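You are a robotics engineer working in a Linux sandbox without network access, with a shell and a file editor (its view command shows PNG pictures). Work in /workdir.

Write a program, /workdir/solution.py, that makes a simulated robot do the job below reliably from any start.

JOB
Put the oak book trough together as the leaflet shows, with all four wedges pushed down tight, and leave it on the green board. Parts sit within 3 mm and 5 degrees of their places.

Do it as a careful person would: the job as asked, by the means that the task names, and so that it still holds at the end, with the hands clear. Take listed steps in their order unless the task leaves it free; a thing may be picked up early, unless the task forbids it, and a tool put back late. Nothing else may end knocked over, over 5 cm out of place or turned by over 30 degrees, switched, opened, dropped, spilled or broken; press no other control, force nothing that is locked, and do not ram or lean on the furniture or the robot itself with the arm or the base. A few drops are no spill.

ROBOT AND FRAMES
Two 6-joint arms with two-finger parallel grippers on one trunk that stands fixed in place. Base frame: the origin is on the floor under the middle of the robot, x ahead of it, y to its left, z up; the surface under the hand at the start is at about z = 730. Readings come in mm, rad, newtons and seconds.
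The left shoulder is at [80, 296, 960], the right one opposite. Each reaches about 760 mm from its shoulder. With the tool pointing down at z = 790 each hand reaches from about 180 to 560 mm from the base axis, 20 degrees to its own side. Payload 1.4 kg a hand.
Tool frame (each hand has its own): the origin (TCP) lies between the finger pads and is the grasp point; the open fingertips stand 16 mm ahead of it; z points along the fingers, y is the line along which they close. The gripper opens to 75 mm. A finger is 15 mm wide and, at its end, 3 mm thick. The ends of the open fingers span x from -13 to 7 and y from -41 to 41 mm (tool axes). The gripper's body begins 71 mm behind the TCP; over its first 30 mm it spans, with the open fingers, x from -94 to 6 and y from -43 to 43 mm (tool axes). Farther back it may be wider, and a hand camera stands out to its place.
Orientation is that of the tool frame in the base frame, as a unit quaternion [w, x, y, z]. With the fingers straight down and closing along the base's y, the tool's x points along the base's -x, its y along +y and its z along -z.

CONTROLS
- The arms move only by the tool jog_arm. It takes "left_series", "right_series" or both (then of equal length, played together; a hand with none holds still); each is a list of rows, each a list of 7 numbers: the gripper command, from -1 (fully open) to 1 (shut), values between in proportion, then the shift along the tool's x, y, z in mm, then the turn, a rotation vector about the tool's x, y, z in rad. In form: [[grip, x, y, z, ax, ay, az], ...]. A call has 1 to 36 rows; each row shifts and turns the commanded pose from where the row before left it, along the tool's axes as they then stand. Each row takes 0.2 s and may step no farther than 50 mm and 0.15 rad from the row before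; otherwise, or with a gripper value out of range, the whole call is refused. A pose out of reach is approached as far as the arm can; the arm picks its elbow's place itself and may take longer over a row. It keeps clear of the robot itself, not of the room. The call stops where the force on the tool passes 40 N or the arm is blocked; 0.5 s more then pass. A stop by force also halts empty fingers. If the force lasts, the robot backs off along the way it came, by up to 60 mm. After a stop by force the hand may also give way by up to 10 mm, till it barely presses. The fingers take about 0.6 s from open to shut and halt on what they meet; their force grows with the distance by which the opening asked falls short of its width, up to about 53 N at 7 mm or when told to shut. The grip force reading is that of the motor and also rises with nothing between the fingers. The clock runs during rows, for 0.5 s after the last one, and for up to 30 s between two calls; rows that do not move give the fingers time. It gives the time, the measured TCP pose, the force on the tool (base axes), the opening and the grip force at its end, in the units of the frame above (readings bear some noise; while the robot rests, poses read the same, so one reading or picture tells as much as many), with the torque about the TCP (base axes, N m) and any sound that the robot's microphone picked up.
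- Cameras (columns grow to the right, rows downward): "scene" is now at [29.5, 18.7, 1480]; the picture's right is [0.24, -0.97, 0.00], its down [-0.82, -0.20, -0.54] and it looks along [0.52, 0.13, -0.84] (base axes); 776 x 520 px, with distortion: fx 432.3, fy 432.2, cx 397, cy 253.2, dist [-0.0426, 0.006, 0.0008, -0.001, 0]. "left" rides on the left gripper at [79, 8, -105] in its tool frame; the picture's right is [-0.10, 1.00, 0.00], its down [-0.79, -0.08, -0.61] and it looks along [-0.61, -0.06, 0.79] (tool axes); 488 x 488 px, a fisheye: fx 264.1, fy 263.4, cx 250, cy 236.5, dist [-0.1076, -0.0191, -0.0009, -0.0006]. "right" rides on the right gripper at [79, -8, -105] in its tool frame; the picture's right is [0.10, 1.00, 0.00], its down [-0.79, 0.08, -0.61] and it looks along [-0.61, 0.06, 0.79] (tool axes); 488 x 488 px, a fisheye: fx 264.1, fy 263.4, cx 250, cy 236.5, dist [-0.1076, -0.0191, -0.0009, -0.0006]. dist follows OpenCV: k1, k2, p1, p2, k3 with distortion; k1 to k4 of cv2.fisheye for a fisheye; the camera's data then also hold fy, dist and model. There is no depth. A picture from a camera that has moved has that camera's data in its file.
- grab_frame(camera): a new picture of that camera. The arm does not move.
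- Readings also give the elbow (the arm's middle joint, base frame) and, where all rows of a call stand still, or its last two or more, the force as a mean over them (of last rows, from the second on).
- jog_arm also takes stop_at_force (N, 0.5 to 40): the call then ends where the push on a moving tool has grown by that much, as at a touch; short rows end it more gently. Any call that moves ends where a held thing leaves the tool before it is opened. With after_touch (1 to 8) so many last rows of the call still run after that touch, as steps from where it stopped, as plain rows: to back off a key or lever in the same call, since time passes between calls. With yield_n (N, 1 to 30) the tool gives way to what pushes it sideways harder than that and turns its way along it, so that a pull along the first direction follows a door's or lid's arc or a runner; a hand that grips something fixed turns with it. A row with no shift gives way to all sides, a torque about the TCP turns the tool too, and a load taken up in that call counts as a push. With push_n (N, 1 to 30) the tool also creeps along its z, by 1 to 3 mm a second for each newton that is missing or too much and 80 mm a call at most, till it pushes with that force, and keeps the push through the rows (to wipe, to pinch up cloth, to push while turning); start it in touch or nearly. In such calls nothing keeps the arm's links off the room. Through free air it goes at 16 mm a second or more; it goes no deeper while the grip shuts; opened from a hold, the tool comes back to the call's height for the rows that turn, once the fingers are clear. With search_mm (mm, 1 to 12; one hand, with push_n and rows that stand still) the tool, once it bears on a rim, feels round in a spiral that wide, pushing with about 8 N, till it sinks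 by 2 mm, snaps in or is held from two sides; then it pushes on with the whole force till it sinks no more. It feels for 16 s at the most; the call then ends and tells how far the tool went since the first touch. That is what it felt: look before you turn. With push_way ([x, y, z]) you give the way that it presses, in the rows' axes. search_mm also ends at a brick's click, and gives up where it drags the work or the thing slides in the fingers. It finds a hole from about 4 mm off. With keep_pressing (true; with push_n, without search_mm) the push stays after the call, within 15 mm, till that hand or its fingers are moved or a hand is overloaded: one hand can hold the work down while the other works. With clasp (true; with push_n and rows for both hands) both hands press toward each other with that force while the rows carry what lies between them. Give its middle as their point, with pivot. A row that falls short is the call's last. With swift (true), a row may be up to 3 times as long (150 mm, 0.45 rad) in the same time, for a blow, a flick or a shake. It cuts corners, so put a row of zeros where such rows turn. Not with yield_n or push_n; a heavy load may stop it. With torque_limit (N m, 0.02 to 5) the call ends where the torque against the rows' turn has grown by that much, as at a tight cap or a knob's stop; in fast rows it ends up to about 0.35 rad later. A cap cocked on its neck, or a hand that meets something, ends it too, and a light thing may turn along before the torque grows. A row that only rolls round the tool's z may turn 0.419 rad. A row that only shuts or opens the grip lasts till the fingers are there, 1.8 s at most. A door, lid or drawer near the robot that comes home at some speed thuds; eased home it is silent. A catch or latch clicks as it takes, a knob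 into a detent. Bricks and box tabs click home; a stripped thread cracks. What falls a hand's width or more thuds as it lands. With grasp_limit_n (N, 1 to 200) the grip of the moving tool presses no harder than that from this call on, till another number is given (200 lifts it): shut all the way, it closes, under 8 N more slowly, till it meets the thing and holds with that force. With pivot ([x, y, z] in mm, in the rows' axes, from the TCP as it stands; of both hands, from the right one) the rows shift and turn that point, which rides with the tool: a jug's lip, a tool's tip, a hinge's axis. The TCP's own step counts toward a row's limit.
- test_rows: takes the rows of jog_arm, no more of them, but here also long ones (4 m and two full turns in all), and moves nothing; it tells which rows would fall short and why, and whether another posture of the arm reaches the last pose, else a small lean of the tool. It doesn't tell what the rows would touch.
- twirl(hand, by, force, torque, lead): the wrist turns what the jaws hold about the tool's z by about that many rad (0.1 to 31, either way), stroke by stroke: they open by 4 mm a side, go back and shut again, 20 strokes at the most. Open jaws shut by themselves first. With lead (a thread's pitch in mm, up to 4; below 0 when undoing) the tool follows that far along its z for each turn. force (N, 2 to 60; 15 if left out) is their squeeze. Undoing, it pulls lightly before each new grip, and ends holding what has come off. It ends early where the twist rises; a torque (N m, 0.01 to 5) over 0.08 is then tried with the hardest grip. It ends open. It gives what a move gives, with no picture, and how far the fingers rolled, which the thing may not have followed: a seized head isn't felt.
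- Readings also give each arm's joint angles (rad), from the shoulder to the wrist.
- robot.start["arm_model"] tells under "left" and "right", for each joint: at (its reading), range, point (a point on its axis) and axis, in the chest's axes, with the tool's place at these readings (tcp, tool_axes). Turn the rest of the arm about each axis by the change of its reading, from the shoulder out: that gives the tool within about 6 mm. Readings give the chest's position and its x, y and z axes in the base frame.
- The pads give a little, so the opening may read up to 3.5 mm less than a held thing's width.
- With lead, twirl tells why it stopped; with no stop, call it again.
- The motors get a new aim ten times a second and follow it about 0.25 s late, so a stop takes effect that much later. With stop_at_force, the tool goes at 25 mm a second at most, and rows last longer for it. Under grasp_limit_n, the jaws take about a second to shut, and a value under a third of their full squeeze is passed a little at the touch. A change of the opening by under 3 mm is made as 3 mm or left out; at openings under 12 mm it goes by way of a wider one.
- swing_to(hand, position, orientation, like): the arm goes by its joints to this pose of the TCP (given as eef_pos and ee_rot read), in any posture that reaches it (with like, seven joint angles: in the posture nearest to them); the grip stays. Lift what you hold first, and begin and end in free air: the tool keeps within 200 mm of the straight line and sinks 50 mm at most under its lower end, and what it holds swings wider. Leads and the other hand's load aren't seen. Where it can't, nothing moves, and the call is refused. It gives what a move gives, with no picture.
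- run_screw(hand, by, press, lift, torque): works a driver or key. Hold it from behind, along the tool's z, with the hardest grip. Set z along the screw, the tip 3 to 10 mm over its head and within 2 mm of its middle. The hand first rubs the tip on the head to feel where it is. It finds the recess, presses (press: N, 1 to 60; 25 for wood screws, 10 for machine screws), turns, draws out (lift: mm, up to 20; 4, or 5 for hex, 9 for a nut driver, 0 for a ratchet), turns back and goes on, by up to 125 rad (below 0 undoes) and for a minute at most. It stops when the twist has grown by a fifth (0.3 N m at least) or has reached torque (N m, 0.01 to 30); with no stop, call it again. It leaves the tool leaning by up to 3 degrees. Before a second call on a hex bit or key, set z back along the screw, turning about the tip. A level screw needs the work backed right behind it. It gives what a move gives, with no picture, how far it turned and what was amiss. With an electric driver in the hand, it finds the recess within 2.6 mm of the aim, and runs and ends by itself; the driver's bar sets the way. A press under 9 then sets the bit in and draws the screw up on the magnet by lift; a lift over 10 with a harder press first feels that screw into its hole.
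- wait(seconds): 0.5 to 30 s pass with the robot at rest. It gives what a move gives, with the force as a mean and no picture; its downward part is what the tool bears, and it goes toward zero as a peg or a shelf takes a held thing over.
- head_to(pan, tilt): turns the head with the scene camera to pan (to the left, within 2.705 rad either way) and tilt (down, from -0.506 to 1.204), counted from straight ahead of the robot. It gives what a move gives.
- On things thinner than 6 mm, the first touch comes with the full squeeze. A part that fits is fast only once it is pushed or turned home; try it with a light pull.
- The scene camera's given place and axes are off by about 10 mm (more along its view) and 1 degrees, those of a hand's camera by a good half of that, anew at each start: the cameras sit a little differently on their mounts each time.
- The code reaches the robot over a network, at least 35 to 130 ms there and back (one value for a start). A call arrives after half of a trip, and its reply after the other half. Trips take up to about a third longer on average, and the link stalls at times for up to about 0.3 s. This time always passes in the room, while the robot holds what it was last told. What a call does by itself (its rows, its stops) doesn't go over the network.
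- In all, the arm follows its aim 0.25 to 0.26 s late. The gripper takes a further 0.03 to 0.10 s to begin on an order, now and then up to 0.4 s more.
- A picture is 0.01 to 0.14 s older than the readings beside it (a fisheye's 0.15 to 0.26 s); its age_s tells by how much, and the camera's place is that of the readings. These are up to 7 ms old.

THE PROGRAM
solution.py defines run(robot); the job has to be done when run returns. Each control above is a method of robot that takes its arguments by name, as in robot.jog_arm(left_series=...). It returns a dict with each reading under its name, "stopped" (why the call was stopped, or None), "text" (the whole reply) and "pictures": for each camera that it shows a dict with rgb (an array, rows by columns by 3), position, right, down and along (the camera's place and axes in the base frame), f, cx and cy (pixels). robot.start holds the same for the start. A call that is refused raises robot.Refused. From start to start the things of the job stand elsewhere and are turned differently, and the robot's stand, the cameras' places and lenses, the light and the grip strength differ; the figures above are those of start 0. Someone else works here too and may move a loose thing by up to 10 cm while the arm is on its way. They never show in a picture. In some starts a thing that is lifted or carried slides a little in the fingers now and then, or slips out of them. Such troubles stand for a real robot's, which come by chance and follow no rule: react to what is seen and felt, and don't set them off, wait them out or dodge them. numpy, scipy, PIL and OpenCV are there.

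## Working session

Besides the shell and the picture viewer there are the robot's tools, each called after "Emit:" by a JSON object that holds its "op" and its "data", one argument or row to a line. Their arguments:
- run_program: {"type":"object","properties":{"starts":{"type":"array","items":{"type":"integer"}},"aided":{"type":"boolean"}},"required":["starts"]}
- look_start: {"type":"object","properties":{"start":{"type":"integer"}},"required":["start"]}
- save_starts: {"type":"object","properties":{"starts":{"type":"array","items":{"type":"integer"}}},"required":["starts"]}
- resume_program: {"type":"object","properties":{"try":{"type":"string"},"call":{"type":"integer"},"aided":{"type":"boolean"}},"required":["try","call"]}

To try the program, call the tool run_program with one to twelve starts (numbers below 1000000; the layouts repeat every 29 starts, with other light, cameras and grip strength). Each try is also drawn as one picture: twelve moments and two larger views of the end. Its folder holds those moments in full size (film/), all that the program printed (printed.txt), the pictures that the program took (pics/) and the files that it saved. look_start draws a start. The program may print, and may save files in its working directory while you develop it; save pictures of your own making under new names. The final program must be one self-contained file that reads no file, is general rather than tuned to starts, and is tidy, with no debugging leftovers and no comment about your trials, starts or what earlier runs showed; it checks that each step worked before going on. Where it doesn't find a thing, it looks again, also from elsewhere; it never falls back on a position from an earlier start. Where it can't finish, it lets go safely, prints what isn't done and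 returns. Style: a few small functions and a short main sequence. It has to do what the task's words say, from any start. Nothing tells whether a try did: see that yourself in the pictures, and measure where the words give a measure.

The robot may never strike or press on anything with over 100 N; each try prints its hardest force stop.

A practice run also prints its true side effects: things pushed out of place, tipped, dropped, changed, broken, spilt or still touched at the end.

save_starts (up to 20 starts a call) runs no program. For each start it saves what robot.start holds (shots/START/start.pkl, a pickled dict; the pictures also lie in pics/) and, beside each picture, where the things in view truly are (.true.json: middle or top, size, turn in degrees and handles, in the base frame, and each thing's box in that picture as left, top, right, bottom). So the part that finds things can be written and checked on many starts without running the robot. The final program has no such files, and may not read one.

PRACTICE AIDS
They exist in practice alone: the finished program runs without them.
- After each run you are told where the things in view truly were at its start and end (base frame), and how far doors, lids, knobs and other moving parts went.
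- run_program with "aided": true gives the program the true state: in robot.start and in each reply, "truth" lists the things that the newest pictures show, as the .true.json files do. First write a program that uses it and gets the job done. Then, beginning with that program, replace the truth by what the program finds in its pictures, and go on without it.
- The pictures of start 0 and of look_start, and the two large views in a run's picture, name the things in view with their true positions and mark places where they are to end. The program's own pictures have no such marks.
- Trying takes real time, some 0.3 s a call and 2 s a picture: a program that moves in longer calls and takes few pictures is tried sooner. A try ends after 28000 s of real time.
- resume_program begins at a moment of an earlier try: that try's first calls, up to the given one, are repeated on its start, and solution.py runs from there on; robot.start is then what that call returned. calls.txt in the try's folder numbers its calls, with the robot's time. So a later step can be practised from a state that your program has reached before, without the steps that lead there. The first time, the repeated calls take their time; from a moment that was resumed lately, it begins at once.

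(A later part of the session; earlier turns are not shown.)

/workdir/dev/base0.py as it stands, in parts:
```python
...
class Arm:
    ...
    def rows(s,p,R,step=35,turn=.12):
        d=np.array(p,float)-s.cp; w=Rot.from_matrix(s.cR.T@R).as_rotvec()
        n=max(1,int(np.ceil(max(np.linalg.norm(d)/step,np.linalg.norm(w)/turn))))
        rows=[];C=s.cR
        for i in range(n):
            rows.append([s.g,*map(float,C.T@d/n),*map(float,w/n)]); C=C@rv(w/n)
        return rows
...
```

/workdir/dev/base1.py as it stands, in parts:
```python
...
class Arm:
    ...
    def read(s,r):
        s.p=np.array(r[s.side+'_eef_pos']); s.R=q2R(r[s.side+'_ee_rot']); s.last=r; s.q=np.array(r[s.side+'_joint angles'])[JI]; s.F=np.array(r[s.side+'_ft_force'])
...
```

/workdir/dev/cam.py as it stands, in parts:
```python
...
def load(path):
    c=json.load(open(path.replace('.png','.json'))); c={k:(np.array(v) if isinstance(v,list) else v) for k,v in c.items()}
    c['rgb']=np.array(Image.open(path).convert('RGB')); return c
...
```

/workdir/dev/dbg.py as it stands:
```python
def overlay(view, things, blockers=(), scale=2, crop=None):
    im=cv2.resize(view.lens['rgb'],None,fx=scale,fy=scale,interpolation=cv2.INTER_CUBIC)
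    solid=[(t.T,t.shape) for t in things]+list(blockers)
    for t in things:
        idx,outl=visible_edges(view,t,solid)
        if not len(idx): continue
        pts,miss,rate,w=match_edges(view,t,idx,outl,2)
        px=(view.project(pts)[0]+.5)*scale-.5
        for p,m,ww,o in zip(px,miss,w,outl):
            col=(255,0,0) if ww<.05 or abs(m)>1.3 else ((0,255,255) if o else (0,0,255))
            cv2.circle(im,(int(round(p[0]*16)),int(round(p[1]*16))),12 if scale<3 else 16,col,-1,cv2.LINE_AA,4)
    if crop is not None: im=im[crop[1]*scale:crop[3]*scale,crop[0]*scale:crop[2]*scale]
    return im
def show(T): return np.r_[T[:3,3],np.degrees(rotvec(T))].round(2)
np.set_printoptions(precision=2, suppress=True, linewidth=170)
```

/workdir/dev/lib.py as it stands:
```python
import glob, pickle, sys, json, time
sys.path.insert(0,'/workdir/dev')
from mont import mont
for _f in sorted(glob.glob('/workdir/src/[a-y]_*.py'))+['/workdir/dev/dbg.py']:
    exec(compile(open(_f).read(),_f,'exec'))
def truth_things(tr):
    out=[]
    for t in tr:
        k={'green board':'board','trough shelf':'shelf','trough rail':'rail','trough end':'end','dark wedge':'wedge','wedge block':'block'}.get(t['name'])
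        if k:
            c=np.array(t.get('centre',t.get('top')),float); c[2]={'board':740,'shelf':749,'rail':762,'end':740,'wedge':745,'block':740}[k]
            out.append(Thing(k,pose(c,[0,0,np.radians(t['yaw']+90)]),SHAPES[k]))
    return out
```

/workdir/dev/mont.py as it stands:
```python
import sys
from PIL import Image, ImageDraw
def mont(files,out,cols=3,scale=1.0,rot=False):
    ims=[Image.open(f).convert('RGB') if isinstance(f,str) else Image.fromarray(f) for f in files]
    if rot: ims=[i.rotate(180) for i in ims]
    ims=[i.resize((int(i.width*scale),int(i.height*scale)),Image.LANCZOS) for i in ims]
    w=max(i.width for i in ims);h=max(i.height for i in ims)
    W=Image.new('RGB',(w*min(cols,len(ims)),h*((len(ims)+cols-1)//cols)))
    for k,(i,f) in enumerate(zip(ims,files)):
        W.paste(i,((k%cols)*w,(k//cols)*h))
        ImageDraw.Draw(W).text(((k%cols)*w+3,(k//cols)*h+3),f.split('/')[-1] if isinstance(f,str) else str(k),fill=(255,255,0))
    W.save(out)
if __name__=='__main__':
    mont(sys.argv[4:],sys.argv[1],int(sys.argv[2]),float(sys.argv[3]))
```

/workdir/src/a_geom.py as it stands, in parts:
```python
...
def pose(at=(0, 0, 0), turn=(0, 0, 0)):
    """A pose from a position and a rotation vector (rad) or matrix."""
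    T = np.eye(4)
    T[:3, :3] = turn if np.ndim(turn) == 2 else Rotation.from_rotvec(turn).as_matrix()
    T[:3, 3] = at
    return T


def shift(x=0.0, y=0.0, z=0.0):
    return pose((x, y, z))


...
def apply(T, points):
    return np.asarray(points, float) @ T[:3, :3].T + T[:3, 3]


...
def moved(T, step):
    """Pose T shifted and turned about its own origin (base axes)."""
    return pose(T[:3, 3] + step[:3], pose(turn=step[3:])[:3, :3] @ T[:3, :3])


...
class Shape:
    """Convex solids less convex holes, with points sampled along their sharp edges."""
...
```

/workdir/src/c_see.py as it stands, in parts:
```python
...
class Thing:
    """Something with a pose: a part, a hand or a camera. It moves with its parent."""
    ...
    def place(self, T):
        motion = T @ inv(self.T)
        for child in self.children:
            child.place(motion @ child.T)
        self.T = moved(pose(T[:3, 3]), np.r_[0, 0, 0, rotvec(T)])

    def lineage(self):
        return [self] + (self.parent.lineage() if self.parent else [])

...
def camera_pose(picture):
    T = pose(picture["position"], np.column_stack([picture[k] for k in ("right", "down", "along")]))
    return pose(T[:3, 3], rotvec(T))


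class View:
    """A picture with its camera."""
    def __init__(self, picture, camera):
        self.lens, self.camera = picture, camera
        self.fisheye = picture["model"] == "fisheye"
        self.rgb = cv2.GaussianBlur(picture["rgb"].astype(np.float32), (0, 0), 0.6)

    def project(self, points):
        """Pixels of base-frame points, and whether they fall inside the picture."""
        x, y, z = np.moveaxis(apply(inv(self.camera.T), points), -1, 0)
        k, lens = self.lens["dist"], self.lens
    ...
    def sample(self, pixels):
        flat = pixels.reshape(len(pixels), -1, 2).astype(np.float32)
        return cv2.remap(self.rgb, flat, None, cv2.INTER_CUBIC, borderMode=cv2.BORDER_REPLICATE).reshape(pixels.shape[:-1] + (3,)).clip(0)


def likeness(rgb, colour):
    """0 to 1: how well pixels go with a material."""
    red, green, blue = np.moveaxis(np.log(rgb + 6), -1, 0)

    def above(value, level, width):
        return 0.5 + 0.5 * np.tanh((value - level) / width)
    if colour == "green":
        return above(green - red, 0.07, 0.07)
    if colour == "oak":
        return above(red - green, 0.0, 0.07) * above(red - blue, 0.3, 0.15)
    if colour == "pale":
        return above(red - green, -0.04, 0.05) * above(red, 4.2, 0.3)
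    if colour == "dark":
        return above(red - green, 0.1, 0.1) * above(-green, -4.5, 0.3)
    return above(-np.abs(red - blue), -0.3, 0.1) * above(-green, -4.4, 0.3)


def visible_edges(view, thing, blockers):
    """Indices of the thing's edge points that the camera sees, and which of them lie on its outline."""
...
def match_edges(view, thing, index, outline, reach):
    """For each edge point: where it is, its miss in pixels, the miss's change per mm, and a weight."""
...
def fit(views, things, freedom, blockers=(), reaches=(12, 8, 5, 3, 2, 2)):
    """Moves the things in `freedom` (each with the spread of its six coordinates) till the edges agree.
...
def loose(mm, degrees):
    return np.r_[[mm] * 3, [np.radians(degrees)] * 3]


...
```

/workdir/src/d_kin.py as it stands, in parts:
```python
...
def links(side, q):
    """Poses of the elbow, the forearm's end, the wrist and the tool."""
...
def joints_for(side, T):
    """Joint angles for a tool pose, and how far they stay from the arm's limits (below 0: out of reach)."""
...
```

View /tmp/m.png

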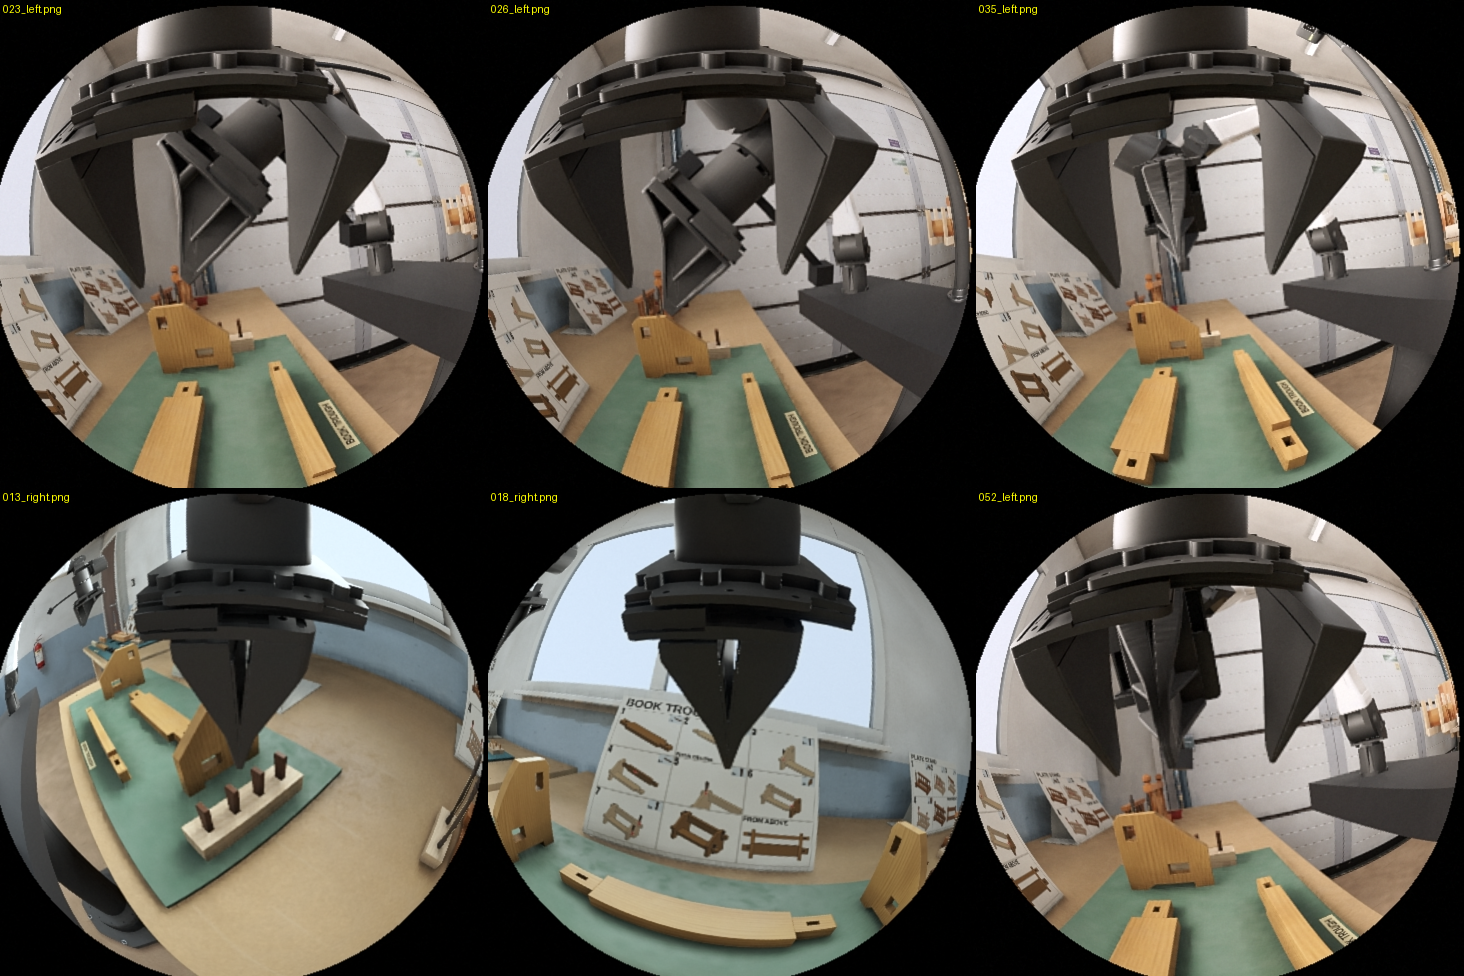

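```bash
cd /workdir; cat > /tmp/a.py <<'E'
import sys; sys.path.insert(0,'/workdir/dev')
from lib import *
def readT(r,s):
    w,x,y,z=r[s+'_ee_rot']; return pose(r[s+'_eef_pos'],Rotation.from_quat([x,y,z,w]).as_matrix())
ims={'left':[],'right':[]}
for n in range(40):
    st=pickle.load(open(f'shots/{n}/start.pkl','rb'))
    for s in SIDES:
        pic=st['pictures'][s]; M=inv(readT(st,s))@camera_pose(pic)
        if n<5: print(n,s,show(M),st[s+'_opening'],pic['f'],pic['cx'],pic['cy'])
        v=View(pic,Thing('c',M))
        yy,zz=np.meshgrid(np.arange(-80,80,.2),np.arange(-80,30,.2))
        px,_=v.project(np.stack([yy*0+7,yy,zz],-1))
        ims[s].append(v.sample(px))
out=[]
for s in SIDES:
    a=np.array(ims[s]); 
    for im in (np.median(a,0),a[4]):
        im=(255*(im/255)**.5).clip(0,255).astype(np.uint8).copy()
        for y in range(-80,81,10): im[::4,min(799,(y+80)*5)]=(255,0,0) if y==0 else (0,0,255)
        for z in range(-80,30,10): im[(z+80)*5,::4]=(255,0,0) if z==0 else (0,0,255)
        out.append(im)
mont(out,'/tmp/m.png',2)
E
python3 /tmp/a.py
```

```text
0 left [  79.26    8.   -104.44  -28.26  -31.42   91.74] 75.0 264.1 250.0 236.5
0 right [  79.29   -7.33 -105.35  -30.48  -27.75   81.18] 75.0 264.1 250.0 236.5
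1 left [  79.19    7.78 -104.39  -28.41  -31.45   91.74] 75.0 264.1 250.0 236.5
1 right [  79.44   -8.18 -105.24  -30.43  -27.72   81.16] 75.0 264.1 250.0 236.5
2 left [  79.25    8.05 -104.58  -28.38  -31.37   91.8 ] 75.0 264.1 250.0 236.5
2 right [  78.7    -7.34 -105.07  -30.47  -27.72   81.16] 75.0 264.1 250.0 236.5
3 left [  78.85    7.78 -104.64  -28.31  -31.39   91.72] 75.1 264.1 250.0 236.5
3 right [  79.84   -8.31 -105.18  -30.58  -27.78   81.04] 75.1 264.1 250.0 236.5
4 left [  79.1     7.65 -104.73  -28.47  -31.44   91.7 ] 75.1 264.1 250.0 236.5
4 right [  78.62   -8.27 -105.24  -30.6   -27.8    81.13] 75.1 264.1 250.0 236.5
```

View /tmp/m.png

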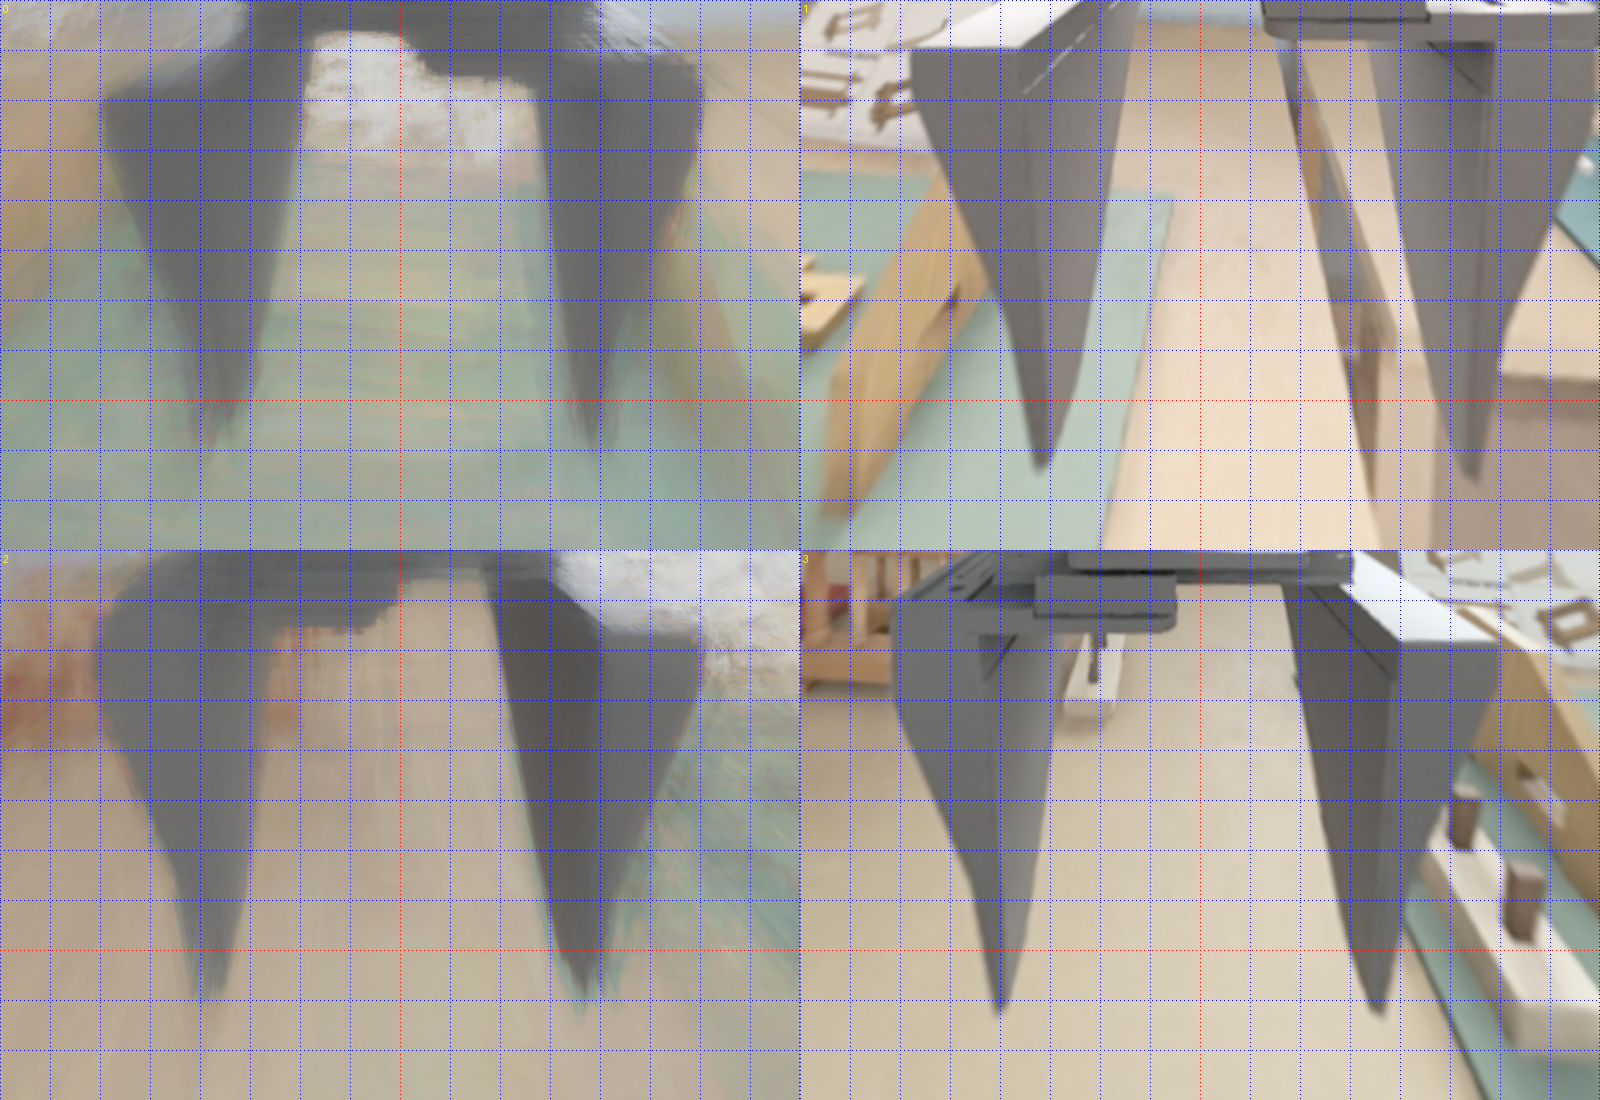

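```bash
cd /workdir; cat > dev/calib.py <<'E'
# joint fit of shape parameters and poses
def pieces_motion(make, p, eps=1e-2):
    """make(p)->(solids,holes); returns function shape-> d points / d params"""
    so,ho=make(p); base=so+ho
    D=[]
    for k in range(len(p)):
        q=np.array(p,float); q[k]+=eps; s2,h2=make(q); D.append([(b-a)/eps for a,b in zip(base,s2+h2)])
    def motion(shape):
        P=shape.points; out=np.zeros((len(P),3,len(p))); best=np.full(len(P),1e9)
        for n,c in enumerate(base):
            for i,j in itertools.combinations(range(len(c)),2):
                d=c[j]-c[i]; L=norm(d)
                if L<1e-6: continue
                t=((P-c[i])@d)/L**2; e=norm(P-c[i]-t[:,None]*d,axis=1)+np.where((t<0)|(t>1),9,0)+(1-abs(shape.along@d)/L)
                m=e<best; best[m]=e[m]
                for k in range(len(p)): out[m,:,k]=D[k][n][i]*(1-t[m,None])+D[k][n][j]*t[m,None]
        return out
    return motion
def calibrate(sets, makers, p, sig, iters=6, reach=2, kw={}):
    """sets: list of (views, things, freedom, blockers, priors); makers: name->make"""
    p=np.array(p,float); p0=p.copy()
    for it in range(iters):
        shp={n:Shape(*mk(p),**kw) for n,mk in makers.items()}
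        mot={n:pieces_motion(mk,p)(shp[n]) for n,mk in makers.items()}
        H=np.diag(1/np.array(sig,float)**2); g=-H@(p-p0); back=[]; allm=[]
        for views,things,freedom,blockers,prior in sets:
            for t in things:
                if t.name in shp: t.shape=shp[t.name]
            free=list(freedom); spread=np.concatenate([freedom[f] for f in free])
            solid=[(t.T,t.shape) for t in things]+list(blockers); rows=[];ms=[];ws=[]
            for v,t in itertools.product(views,things):
                idx,o=visible_edges(v,t,solid)
                if not len(idx): continue
                pts,miss,rate,w=match_edges(v,t,idx,o,reach)
                signs=[(f in t.lineage())-(f in v.camera.lineage()) for f in free]
                Jp=np.hstack([s*np.hstack([rate,np.cross(pts-f.at,rate)]) for s,f in zip(signs,free)])*spread
                Js=np.einsum('ni,nik->nk',rate@t.T[:3,:3],mot[t.name][idx]) if t.name in shp else np.zeros((len(idx),len(p)))
                rows.append(np.hstack([Js,Jp])); ms.append(miss); ws.append(w/(1+(miss/(.35*reach))**2)**2)
                if t.name in shp: allm.append(miss[w>.2])
            if not rows: continue
            J=np.vstack(rows); m=np.concatenate(ms); w=np.concatenate(ws)
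            A=J.T@(J*w[:,None]); b=J.T@(w*m); n=len(p)
            tot=np.concatenate([gap(prior[f],f.T) if f in prior else np.zeros(6) for f in free])/np.where(spread>0,spread,1)
            C=A[n:,n:]+np.eye(len(spread)); bb=b[n:]-tot; Ci=np.linalg.inv(C); B=A[:n,n:]
            H+=A[:n,:n]-B@Ci@B.T; g+=b[:n]-B@Ci@bb; back.append((free,spread,Ci,B,bb))
        d=np.linalg.solve(H,g); p+=d
        for free,spread,Ci,B,bb in back:
            for f,c in zip(free,((Ci@(bb-B.T@d))*spread).reshape(-1,6)): f.place(moved(f.T,c))
        allm=np.concatenate(allm)
        print(it,p,'mad %.2f'%np.median(abs(allm)),len(allm))
    print('sd',np.sqrt(np.diag(np.linalg.inv(H))))
    return p
def readT(r,s):
    w,x,y,z=r[s+'_ee_rot']; return pose(r[s+'_eef_pos'],Rotation.from_quat([x,y,z,w]).as_matrix())
E
sed -i "s#\['/workdir/dev/dbg.py'\]#['/workdir/dev/dbg.py','/workdir/dev/calib.py']#" dev/lib.py
cat > /tmp/a.py <<'E'
import sys; sys.path.insert(0,'/workdir/dev')
from lib import *
def mk(sign):
    def make(p):
        zt,t0,t1,t2,t3,t4,b0,b1,b2,b3,b4,z2,z4=p
        lv=[(zt,b0,t0),(-5,b1,t1),(z2,b2,t2),(-37,b3,t3),(z4,b4,t4),(-66,b4,t4)]
        L=[box((b,7),(0,sign*t),[z]) for z,b,t in lv]
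        return [np.vstack(L[i:i+2]) for i in range(5)],[]
    return make
p=[14,2,4.5,6.5,14,22,0,-20,-33,-55,-95,-18,-55]
shp={s:Shape(*mk(s)(p),colour='grey') for s in (1,-1)}
palm=Shape([box((-94,6),(-43,43),(-101,-64))])
sets=[];M=[]
for n in range(40):
    st=pickle.load(open(f'shots/{n}/start.pkl','rb'))
    for s in SIDES:
        pic=st['pictures'][s]; T=inv(readT(st,s))@camera_pose(pic); c=Thing('c',T); v=View(pic,c)
        th=[Thing('f%d'%k,shift(y=k*37.5),shp[k]) for k in (1,-1)]
        fr={c:loose(4,.7)}; bl=[(np.eye(4),palm)]
        r=fit([v],th,fr,bl,(24,16,12,8,5,3,2)); sets.append(([v],th,fr,bl,{c:T})); M.append((c,T,s))
        if n<4: print(n,s,gap(T,c.T)*[1,1,1,57,57,57],[x[0].round(2) for x in r.values()])
p=calibrate(sets,{'f1':mk(1),'f-1':mk(-1)},p,[3]*6+[8]*5+[3,3],8,3,dict(colour='grey'))
for s in SIDES:
    G=np.array([gap(T,c.T)*[1,1,1,57,57,57] for c,T,ss in M if ss==s]); print(s,G.mean(0),G.std(0),abs(G).max(0))
    print(np.mean([show(T) for c,T,ss in M if ss==s],0))
mont([overlay(sets[i][0][0],sets[i][1],sets[i][3],3,(110,160,400,380)) for i in (0,5,8,13)],'/tmp/m.png',2,.85)
E
time python3 /tmp/a.py
```

```text
0 left [ -0.05   3.35 -12.32  -0.1    0.08  -0.1 ] [np.float64(0.67), np.float64(0.8)]
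0 right [ 0.16 -2.17 -3.72 -0.2   0.61 -0.04] [np.float64(0.71), np.float64(0.6)]
1 left [-9.9   0.33 -0.19 -0.07  0.55 -0.05] [np.float64(0.65), np.float64(0.75)]
1 right [ 6.09  0.58  2.48  0.19  0.66 -0.18] [np.float64(0.65), np.float64(0.66)]
2 left [ 0.88 -0.16 -5.39 -0.24  0.5   0.26] [np.float64(0.74), np.float64(0.82)]
2 right [-4.14  1.09 -0.69  0.28  0.51 -0.46] [np.float64(0.62), np.float64(0.71)]
3 left [ 3.61 -0.28 -5.3   0.33  0.27 -0.  ] [np.float64(0.62), np.float64(0.61)]
3 right [ 5.96  1.57 -4.65 -0.66  0.08  0.14] [np.float64(0.75), np.float64(0.34)]
0 [ 13.1    1.15   4.14   6.41  14.41  22.01  -2.4  -21.19 -29.72 -52.92 -95.   -17.68 -55.47] mad 0.61 14055
1 [ 12.79   1.07   4.17   6.41  14.57  21.99  -4.34 -21.35 -28.85 -47.14 -95.   -17.41 -55.37] mad 0.38 14655
2 [ 12.69   1.09   4.24   6.37  14.69  21.96  -5.41 -21.22 -28.55 -43.39 -94.99 -17.02 -55.09] mad 0.32 15001
3 [ 12.71   1.12   4.28   6.35  14.77  21.91  -5.8  -21.15 -28.44 -42.33 -94.58 -16.74 -54.73] mad 0.27 14823
4 [ 12.79   1.11   4.31   6.36  14.82  21.84  -5.96 -21.2  -28.47 -42.05 -93.96 -16.66 -54.41] mad 0.24 14730
5 [ 12.89   1.11   4.32   6.37  14.86  21.79  -6.01 -21.27 -28.48 -42.   -93.56 -16.6  -54.15] mad 0.23 14906
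6 [ 12.97   1.11   4.32   6.36  14.89  21.75  -6.05 -21.33 -28.48 -42.02 -93.46 -16.52 -53.98] mad 0.21 14913
7 [ 13.03   1.11   4.32   6.35  14.9   21.72  -6.07 -21.39 -28.49 -42.06 -93.44 -16.45 -53.86] mad 0.21 15094
sd [0.1  0.09 0.06 0.1  0.06 0.06 0.19 0.15 0.22 0.18 7.86 0.26 0.12]
left [-1.1   0.23 -2.24  0.01  0.13  0.26] [3.99 3.15 4.49 0.3  0.24 0.27] [ 9.45  7.36 12.51  0.69  0.63  0.77]
[  79.2     7.76 -104.57  -28.43  -31.38   91.75]
right [-1.36 -0.47 -1.03 -0.31  0.13 -0.3 ] [4.44 2.59 4.34 0.54 0.31 0.33] [12.11  7.27  9.75  1.73  0.8   0.91]
[  79.32   -7.81 -105.24  -30.57  -27.71   81.11]
real	0m11.243s
user	0m10.764s
sys	0m0.476s
```

View /tmp/m.png

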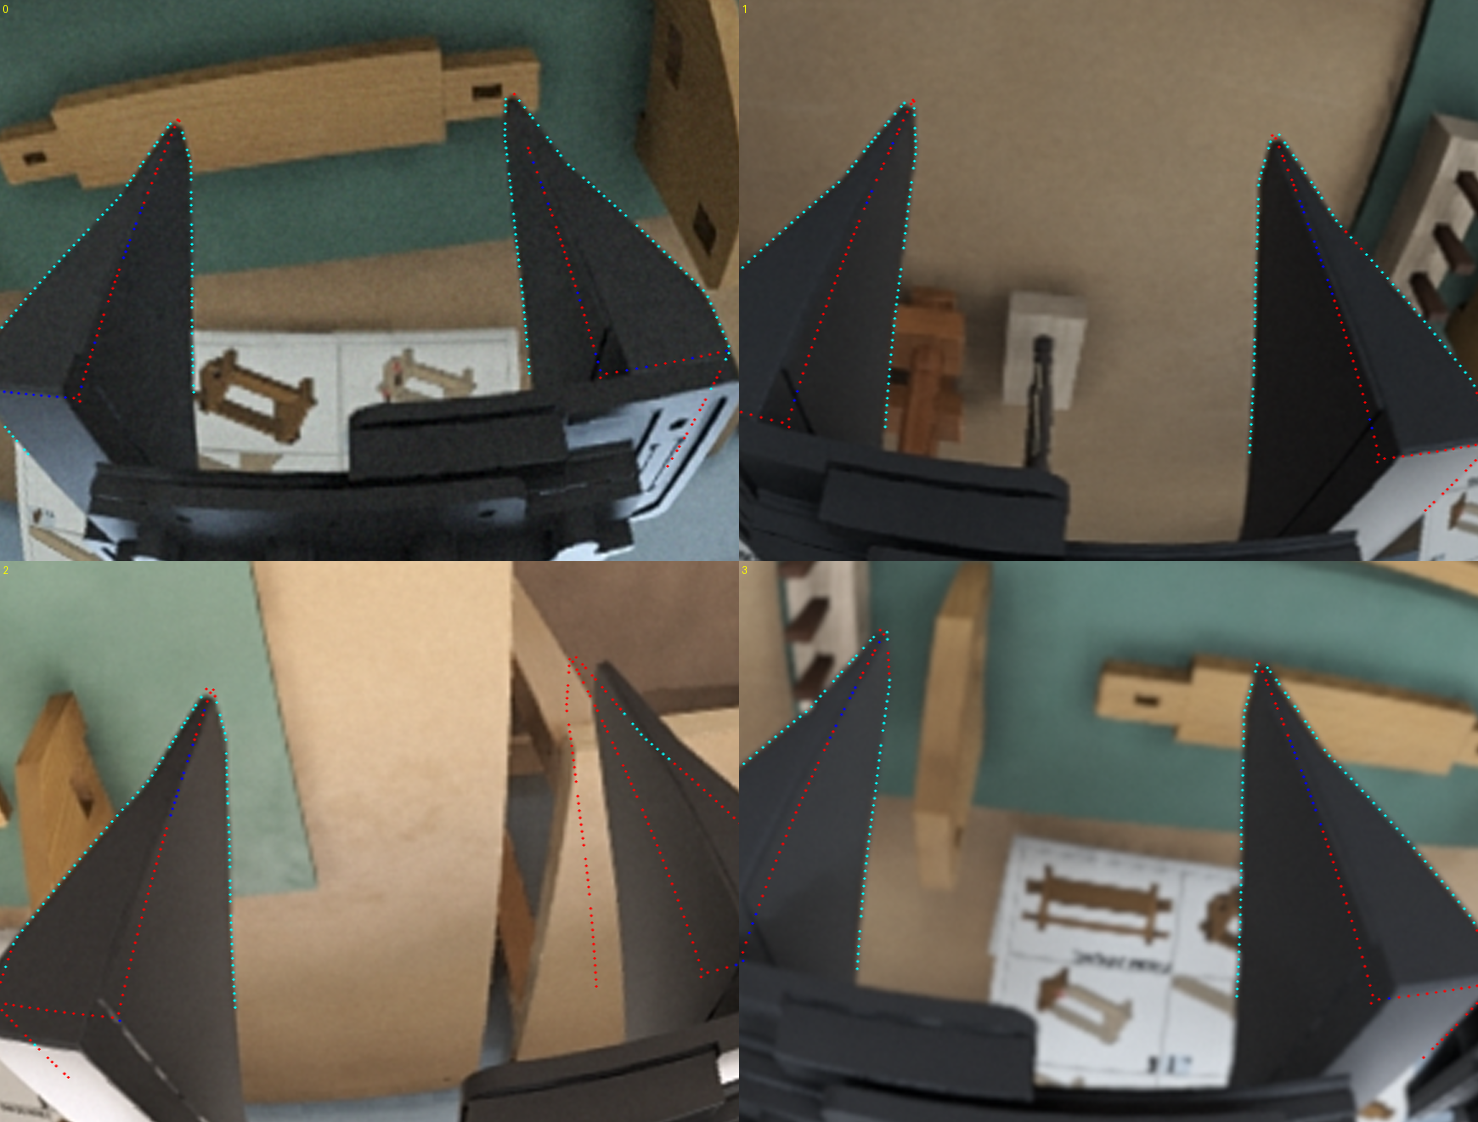

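```bash
cd /workdir; cat > /tmp/a.py <<'E'
import sys; sys.path.insert(0,'/workdir/dev')
from lib import *
B=pickle.load(open('dev/boards.pkl','rb'))
def lg(c): 
    r,g,b=np.log(c+6); return np.array([g,r-g,b-g])
rows=[]
for n in range(40):
    st=pickle.load(open(f'shots/{n}/start.pkl','rb')); o=[]
    for s in SIDES:
        im=st['pictures'][s]['rgb'].astype(float)
        o.append(lg(np.median(im[400:470,215:285].reshape(-1,3),0)))
        o.append(lg(np.median(im[340:380,215:285].reshape(-1,3),0)))
    pic=st['pictures']['scene']; v=View(pic,Thing('c',camera_pose(pic))); b=B[n%29]
    for pts in ([(x,y,0) for x in (-50,-40,100,120,140) for y in range(-200,200,10)],[(35,y,18) for y in range(-90,90,5)],[(x,-420,-10) for x in range(-90,90,5)]):
        px,ins=v.project(apply(b,pts)); o.append(lg(np.median(v.sample(px[ins]),0)))
    rows.append(np.concatenate(o))
    if n<16: print(n,rows[-1])
rows=np.array(rows); print(rows.mean(0));print(rows.std(0));print(rows.min(0));print(rows.max(0))
E
time python3 /tmp/a.py
```

```text
0 [ 3.83 -0.04  0.    3.61 -0.06  0.03  3.87 -0.09  0.04  3.93 -0.06  0.04  4.52 -0.26 -0.11  4.73  0.24 -0.41  4.65  0.18 -0.28]
1 [ 3.74  0.07 -0.02  3.81  0.06 -0.07  3.97  0.04  0.    4.64  0.12 -0.2   4.78 -0.25 -0.09  5.04  0.16 -0.3   4.83  0.15 -0.26]
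2 [ 3.66 -0.03  0.03  3.81  0.    0.02  3.83 -0.07  0.08  4.6   0.12 -0.2   4.57 -0.27 -0.06  4.73  0.21 -0.33  4.65  0.15 -0.21]
3 [ 3.85  0.   -0.04  4.25  0.07 -0.14  4.06  0.05 -0.07  4.08  0.05 -0.09  4.7  -0.22 -0.14  5.01  0.18 -0.47  4.46  0.15 -0.27]
4 [ 3.95  0.07 -0.06  4.72  0.16 -0.25  3.97 -0.02 -0.02  4.01  0.   -0.04  5.01 -0.12 -0.16  5.24  0.23 -0.38  5.14  0.22 -0.31]
5 [ 3.74  0.    0.02  4.99  0.02 -0.07  3.87 -0.02  0.    3.91  0.   -0.02  4.47 -0.21 -0.12  4.7   0.23 -0.38  4.79  0.2  -0.27]
6 [ 3.53 -0.06  0.11  3.93 -0.11  0.07  3.99 -0.04  0.05  4.98  0.03 -0.03  4.7  -0.24 -0.07  5.02  0.16 -0.31  4.96  0.11 -0.18]
7 [ 3.74  0.    0.05  3.89  0.    0.    3.91  0.02  0.04  4.8   0.2  -0.23  4.62 -0.22 -0.08  4.83  0.22 -0.36  4.77  0.18 -0.25]
8 [ 3.53 -0.03  0.03  3.53 -0.03  0.03  3.81 -0.05  0.04  3.76 -0.05  0.02  4.55 -0.26 -0.05  4.82  0.18 -0.33  4.61  0.16 -0.22]
9 [ 3.78 -0.02  0.04  5.19  0.01 -0.02  3.95 -0.04  0.06  4.33  0.05 -0.13  5.09 -0.23 -0.03  5.31  0.11 -0.21  5.15  0.1  -0.15]
10 [ 3.66 -0.03  0.05  3.85 -0.02  0.04  3.74 -0.1   0.07  3.76 -0.07  0.07  4.98 -0.27 -0.02  5.18  0.11 -0.22  4.93  0.1  -0.19]
11 [ 3.91 -0.06  0.04  4.91  0.07 -0.08  3.87 -0.02  0.06  3.85 -0.02  0.04  4.6  -0.27 -0.05  4.81  0.2  -0.32  4.7   0.17 -0.23]
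12 [ 3.83 -0.04  0.06  3.91 -0.04  0.08  3.97 -0.02  0.07  4.01 -0.02  0.05  4.68 -0.26 -0.07  3.92 -0.02  0.08  4.79  0.17 -0.22]
13 [ 4.01  0.05 -0.02  5.29  0.04 -0.04  3.89  0.    0.02  4.34  0.11 -0.2   4.83 -0.22 -0.11  4.71  0.12 -0.16  4.97  0.17 -0.27]
14 [ 3.86 -0.03  0.01  4.72  0.08 -0.19  3.74 -0.05  0.02  3.76 -0.02  0.02  4.82 -0.28 -0.05  5.02  0.16 -0.29  4.87  0.13 -0.23]
15 [ 3.71  0.02 -0.02  4.67  0.12 -0.21  3.87 -0.04  0.02  4.26  0.09 -0.17  4.58 -0.25 -0.11  4.76  0.18 -0.34  4.8   0.15 -0.26]
[ 3.8   0.01 -0.    4.33  0.04 -0.06  3.89 -0.01  0.01  4.15  0.05 -0.08  4.76 -0.23 -0.09  4.91  0.17 -0.3   4.82  0.15 -0.24]
[0.14 0.04 0.04 0.56 0.08 0.09 0.11 0.04 0.04 0.39 0.08 0.1  0.25 0.04 0.04 0.37 0.07 0.12 0.25 0.04 0.06]
[ 3.53 -0.06 -0.09  3.53 -0.11 -0.36  3.58 -0.1  -0.07  3.4  -0.09 -0.3   4.41 -0.31 -0.16  3.78 -0.02 -0.47  4.02  0.01 -0.32]
[ 4.22  0.12  0.11  5.39  0.32  0.08  4.09  0.07  0.09  4.98  0.25  0.07  5.33 -0.12  0.01  5.48  0.29  0.08  5.29  0.22  0.02]
real	0m0.670s
user	0m0.776s
sys	0m0.060s
```

```bash
cd /workdir; python3 - <<'E'
s=open('src/c_see.py').read()
s=s.replace('''        self.rgb = cv2.GaussianBlur(picture["rgb"].astype(np.float32), (0, 0), 0.6)
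''','''        self.rgb = cv2.GaussianBlur(picture["rgb"].astype(np.float32), (0, 0), 0.6)
        if self.fisheye:
            grey = np.median(self.rgb[400:470, 215:285].reshape(-1, 3), axis=0) + 6
            self.rgb *= np.float32(grey[1] / grey) ** 0.8
''')
s=s.replace('''    return above(-np.abs(red - blue), -0.3, 0.1) * above(-green, -4.4, 0.3)''','''    return above(-np.abs(red - blue), -0.3, 0.1) * above(-np.abs(red - green), -0.17, 0.06) * above(-green, -4.7, 0.3)''')
open('src/c_see.py','w').write(s)
E
cat > /tmp/a.py <<'E'
import sys; sys.path.insert(0,'/workdir/dev')
from lib import *
def mk(sign):
    def make(p):
        zt,t0,t1,t2,t3,t4,b0,b1,b2,b3,b4,z2,z4,z5=p
        lv=[(zt,b0,t0),(-5,b1,t1),(z2,b2,t2),(-37,b3,t3),(z4,b4,t4),(z5,b4,t4)]
        L=[box((b,7),(0,sign*t),[z]) for z,b,t in lv]
        return [np.vstack(L[i:i+2]) for i in range(5)],[]
    return make
p=[14.5,1.1,4.3,6.3,14.9,21.7,-5,-21,-28,-42,-90,-15,-52,-65]
shp={s:Shape(*mk(s)(p),colour='grey') for s in (1,-1)}
palm=Shape([box((-94,6),(-43,43),(-101,-66))])
sets=[];M=[];S=[]
for n in range(40):
    st=pickle.load(open(f'shots/{n}/start.pkl','rb'))
    for s in SIDES:
        pic=st['pictures'][s]; T=inv(readT(st,s))@camera_pose(pic); c=Thing('c',T); v=View(pic,c)
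        th=[Thing('f%d'%k,shift(y=k*37.5),shp[k]) for k in (1,-1)]
        fr={c:loose(4,.5)}; bl=[(np.eye(4),palm)]; res=[]
        for d in [(0,0,0),(7,0,0),(-7,0,0),(0,0,7),(0,0,-7)]:
            c.place(shift(*d)@T); r=fit([v],th,fr,bl,(24,16,12,8,5,3,2)); res.append((sum(x[0] for x in r.values()),c.T))
        S.append([x[0] for x in res]); c.place(max(res,key=lambda x:x[0])[1])
        sets.append(([v],th,fr,bl,{c:T})); M.append((c,T,s))
S=np.array(S); print(np.sort(S.max(1))[:8], np.sort(S[:,0])[:8])
for rep in range(2):
  p=calibrate(sets,{'f1':mk(1),'f-1':mk(-1)},p,[3]*6+[8]*5+[3,3,3],12,2,dict(colour='grey'))
for s in SIDES:
    G=np.array([gap(T,c.T)*[1,1,1,57,57,57] for c,T,ss in M if ss==s]); print(s,G.mean(0),G.std(0),abs(G).max(0))
print(np.array([gap(T,c.T)*[1,1,1,57,57,57] for c,T,ss in M])[[0,1,8,9,58,59,66,67]])
E
time python3 /tmp/a.py | tail -18
```

```text
5 [ 15.19   1.25   4.84   6.48  16.04  21.85  -6.24 -22.68 -28.02 -42.95 -61.32 -14.03 -51.21 -63.63] mad 0.18 15575
6 [ 15.11   1.26   4.84   6.49  16.03  21.86  -6.21 -22.61 -27.99 -42.89 -59.64 -14.08 -51.28 -63.7 ] mad 0.18 15646
7 [ 15.02   1.27   4.83   6.5   16.    21.87  -6.2  -22.53 -27.96 -42.83 -58.61 -14.17 -51.36 -63.79] mad 0.18 15744
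8 [ 14.98   1.27   4.83   6.5   15.99  21.88  -6.19 -22.5  -27.95 -42.8  -57.9  -14.19 -51.39 -63.82] mad 0.18 15772
9 [ 14.97   1.27   4.84   6.5   16.    21.88  -6.18 -22.48 -27.92 -42.79 -57.55 -14.19 -51.4  -63.84] mad 0.19 15765
10 [ 14.96   1.28   4.84   6.51  16.    21.89  -6.17 -22.47 -27.91 -42.78 -57.39 -14.19 -51.41 -63.85] mad 0.18 15780
11 [ 14.96   1.28   4.84   6.51  16.    21.9   -6.17 -22.46 -27.89 -42.77 -57.24 -14.18 -51.41 -63.85] mad 0.18 15737
sd [0.39 0.09 0.1  0.1  0.18 0.07 0.19 0.31 0.23 0.31 2.08 0.47 0.4  0.38]
left [-0.8  -0.09 -0.13 -0.07  0.06  0.18] [4.24 3.45 4.92 0.25 0.22 0.2 ] [ 9.05  9.76 10.88  0.61  0.54  0.56]
right [-0.46  0.01 -0.33 -0.05  0.05 -0.17] [4.79 2.68 5.66 0.32 0.24 0.22] [11.71  8.02 11.3   0.84  0.59  0.68]
[[  0.88   3.37 -10.45  -0.16  -0.04  -0.04]
 [  1.41  -2.31  -1.27  -0.14   0.21  -0.12]
 [ -9.05  -9.76  10.88   0.12   0.3    0.56]
 [ -1.17   1.71  -1.79  -0.15   0.59  -0.03]
 [  2.66   0.98   0.45   0.41   0.2   -0.07]
 [ -0.57   1.67  -1.68  -0.17   0.11  -0.37]
 [  2.55  -3.32  -5.03   0.21   0.45  -0.17]
 [  3.5   -2.02  -5.26   0.04  -0.24   0.08]]
real	0m33.659s
user	0m33.195s
sys	0m0.260s
```

```bash
cd /workdir; cat >> src/b_kit.py <<'E'


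def finger_shape(sign):
    levels = [box((back, 7), (0, sign * thick), [z]) for z, back, thick in
              ((15, -6, 1.3), (-5, -22.5, 4.8), (-14, -28, 6.5), (-37, -43, 16), (-51.5, -57, 22), (-64, -57, 22))]
    return Shape([np.vstack(pair) for pair in zip(levels, levels[1:])], colour="grey")


FINGERS = {sign: finger_shape(sign) for sign in (1, -1)}
PALM = Shape([box((-94, 6), (-43, 43), (-101, -65))], pitch=10)
E
cat > /tmp/b.py <<'E'
import sys; sys.path.insert(0,'/workdir/dev')
from lib import *
st=pickle.load(open('shots/4/start.pkl','rb'))
def hand_bl(T,o): return [(T@shift(y=k*o/2),FINGERS[k]) for k in (1,-1)]+[(T,PALM)]
mount={}
for s in SIDES:
    pic=st['pictures'][s]; T=inv(readT(st,s))@camera_pose(pic); c=Thing('c',T); v=View(pic,c)
    th=[Thing('f%d'%k,shift(y=k*37.5),FINGERS[k]) for k in (1,-1)]; res=[]
    for d in [(0,0,0),(7,0,0),(-7,0,0),(0,0,7),(0,0,-7)]:
        c.place(shift(*d)@T); r=fit([v],th,{c:loose(4,.5)},[(np.eye(4),PALM)],(24,16,12,8,5,3,2)); res.append((sum(x[0] for x in r.values()),c.T))
    mount[s]=max(res,key=lambda x:x[0])[1]
tr=json.load(open(glob.glob('shots/4/pics/*scene*.true.json')[0]))
things=truth_things(tr)
b=things[0]
for t in things[1:]: print(t.name,show(inv(b.T)@t.T))
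data=[]; corr={s:np.zeros(6) for s in SIDES}
for run in ('005','006'):
  for r,g in pickle.load(open(f'runs/{run}_start4/log.pkl','rb')):
    s=list(g['pictures'])[0]
    if s=='scene': continue
    pic=g['pictures'][s]; Tr=readT(r,s); q=joints_for(s,Tr)[0]
    h=Thing('h',links(s,q+corr[s])[-1]); c=Thing('c',h.T@mount[s],parent=h); v=View(pic,c)
    for reaches in ((40,30,24,18),(12,8,5,3,2,2)):
        res=fit([v],things,{h:loose(15,4)},hand_bl(h.T,r[s+'_opening']),reaches)
    sc=sum(a*n for a,n in res.values())/max(1,sum(n for a,n in res.values()))
    dq=joints_for(s,h.T)[0]-q
    print(run,s,'q',q,'dq',(dq*1000).round(),'gap',gap(Tr,h.T)*[1,1,1,57,57,57],'%.2f'%sc,sum(n for a,n in res.values()))
    if sc>.5: corr[s]=dq; data.append((run,s,pic,h.T,r))
pickle.dump((mount,data,tr),open('/tmp/d4.pkl','wb'))
E
time python3 /tmp/b.py
```

```text
Traceback (most recent call last):
  File "/tmp/b.py", line 13, in <module>
    things=truth_things(tr)
  File "/workdir/dev/lib.py", line 9, in truth_things
    k={'green board':'board','trough shelf':'shelf','trough rail':'rail','trough end':'end','dark wedge':'wedge','wedge block':'block'}.get(t['name'])
                                                                                                                                            ~^^^^^^^^
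TypeError: string indices must be integers, not 'str'

real	0m0.994s
user	0m1.084s
sys	0m0.063s
```

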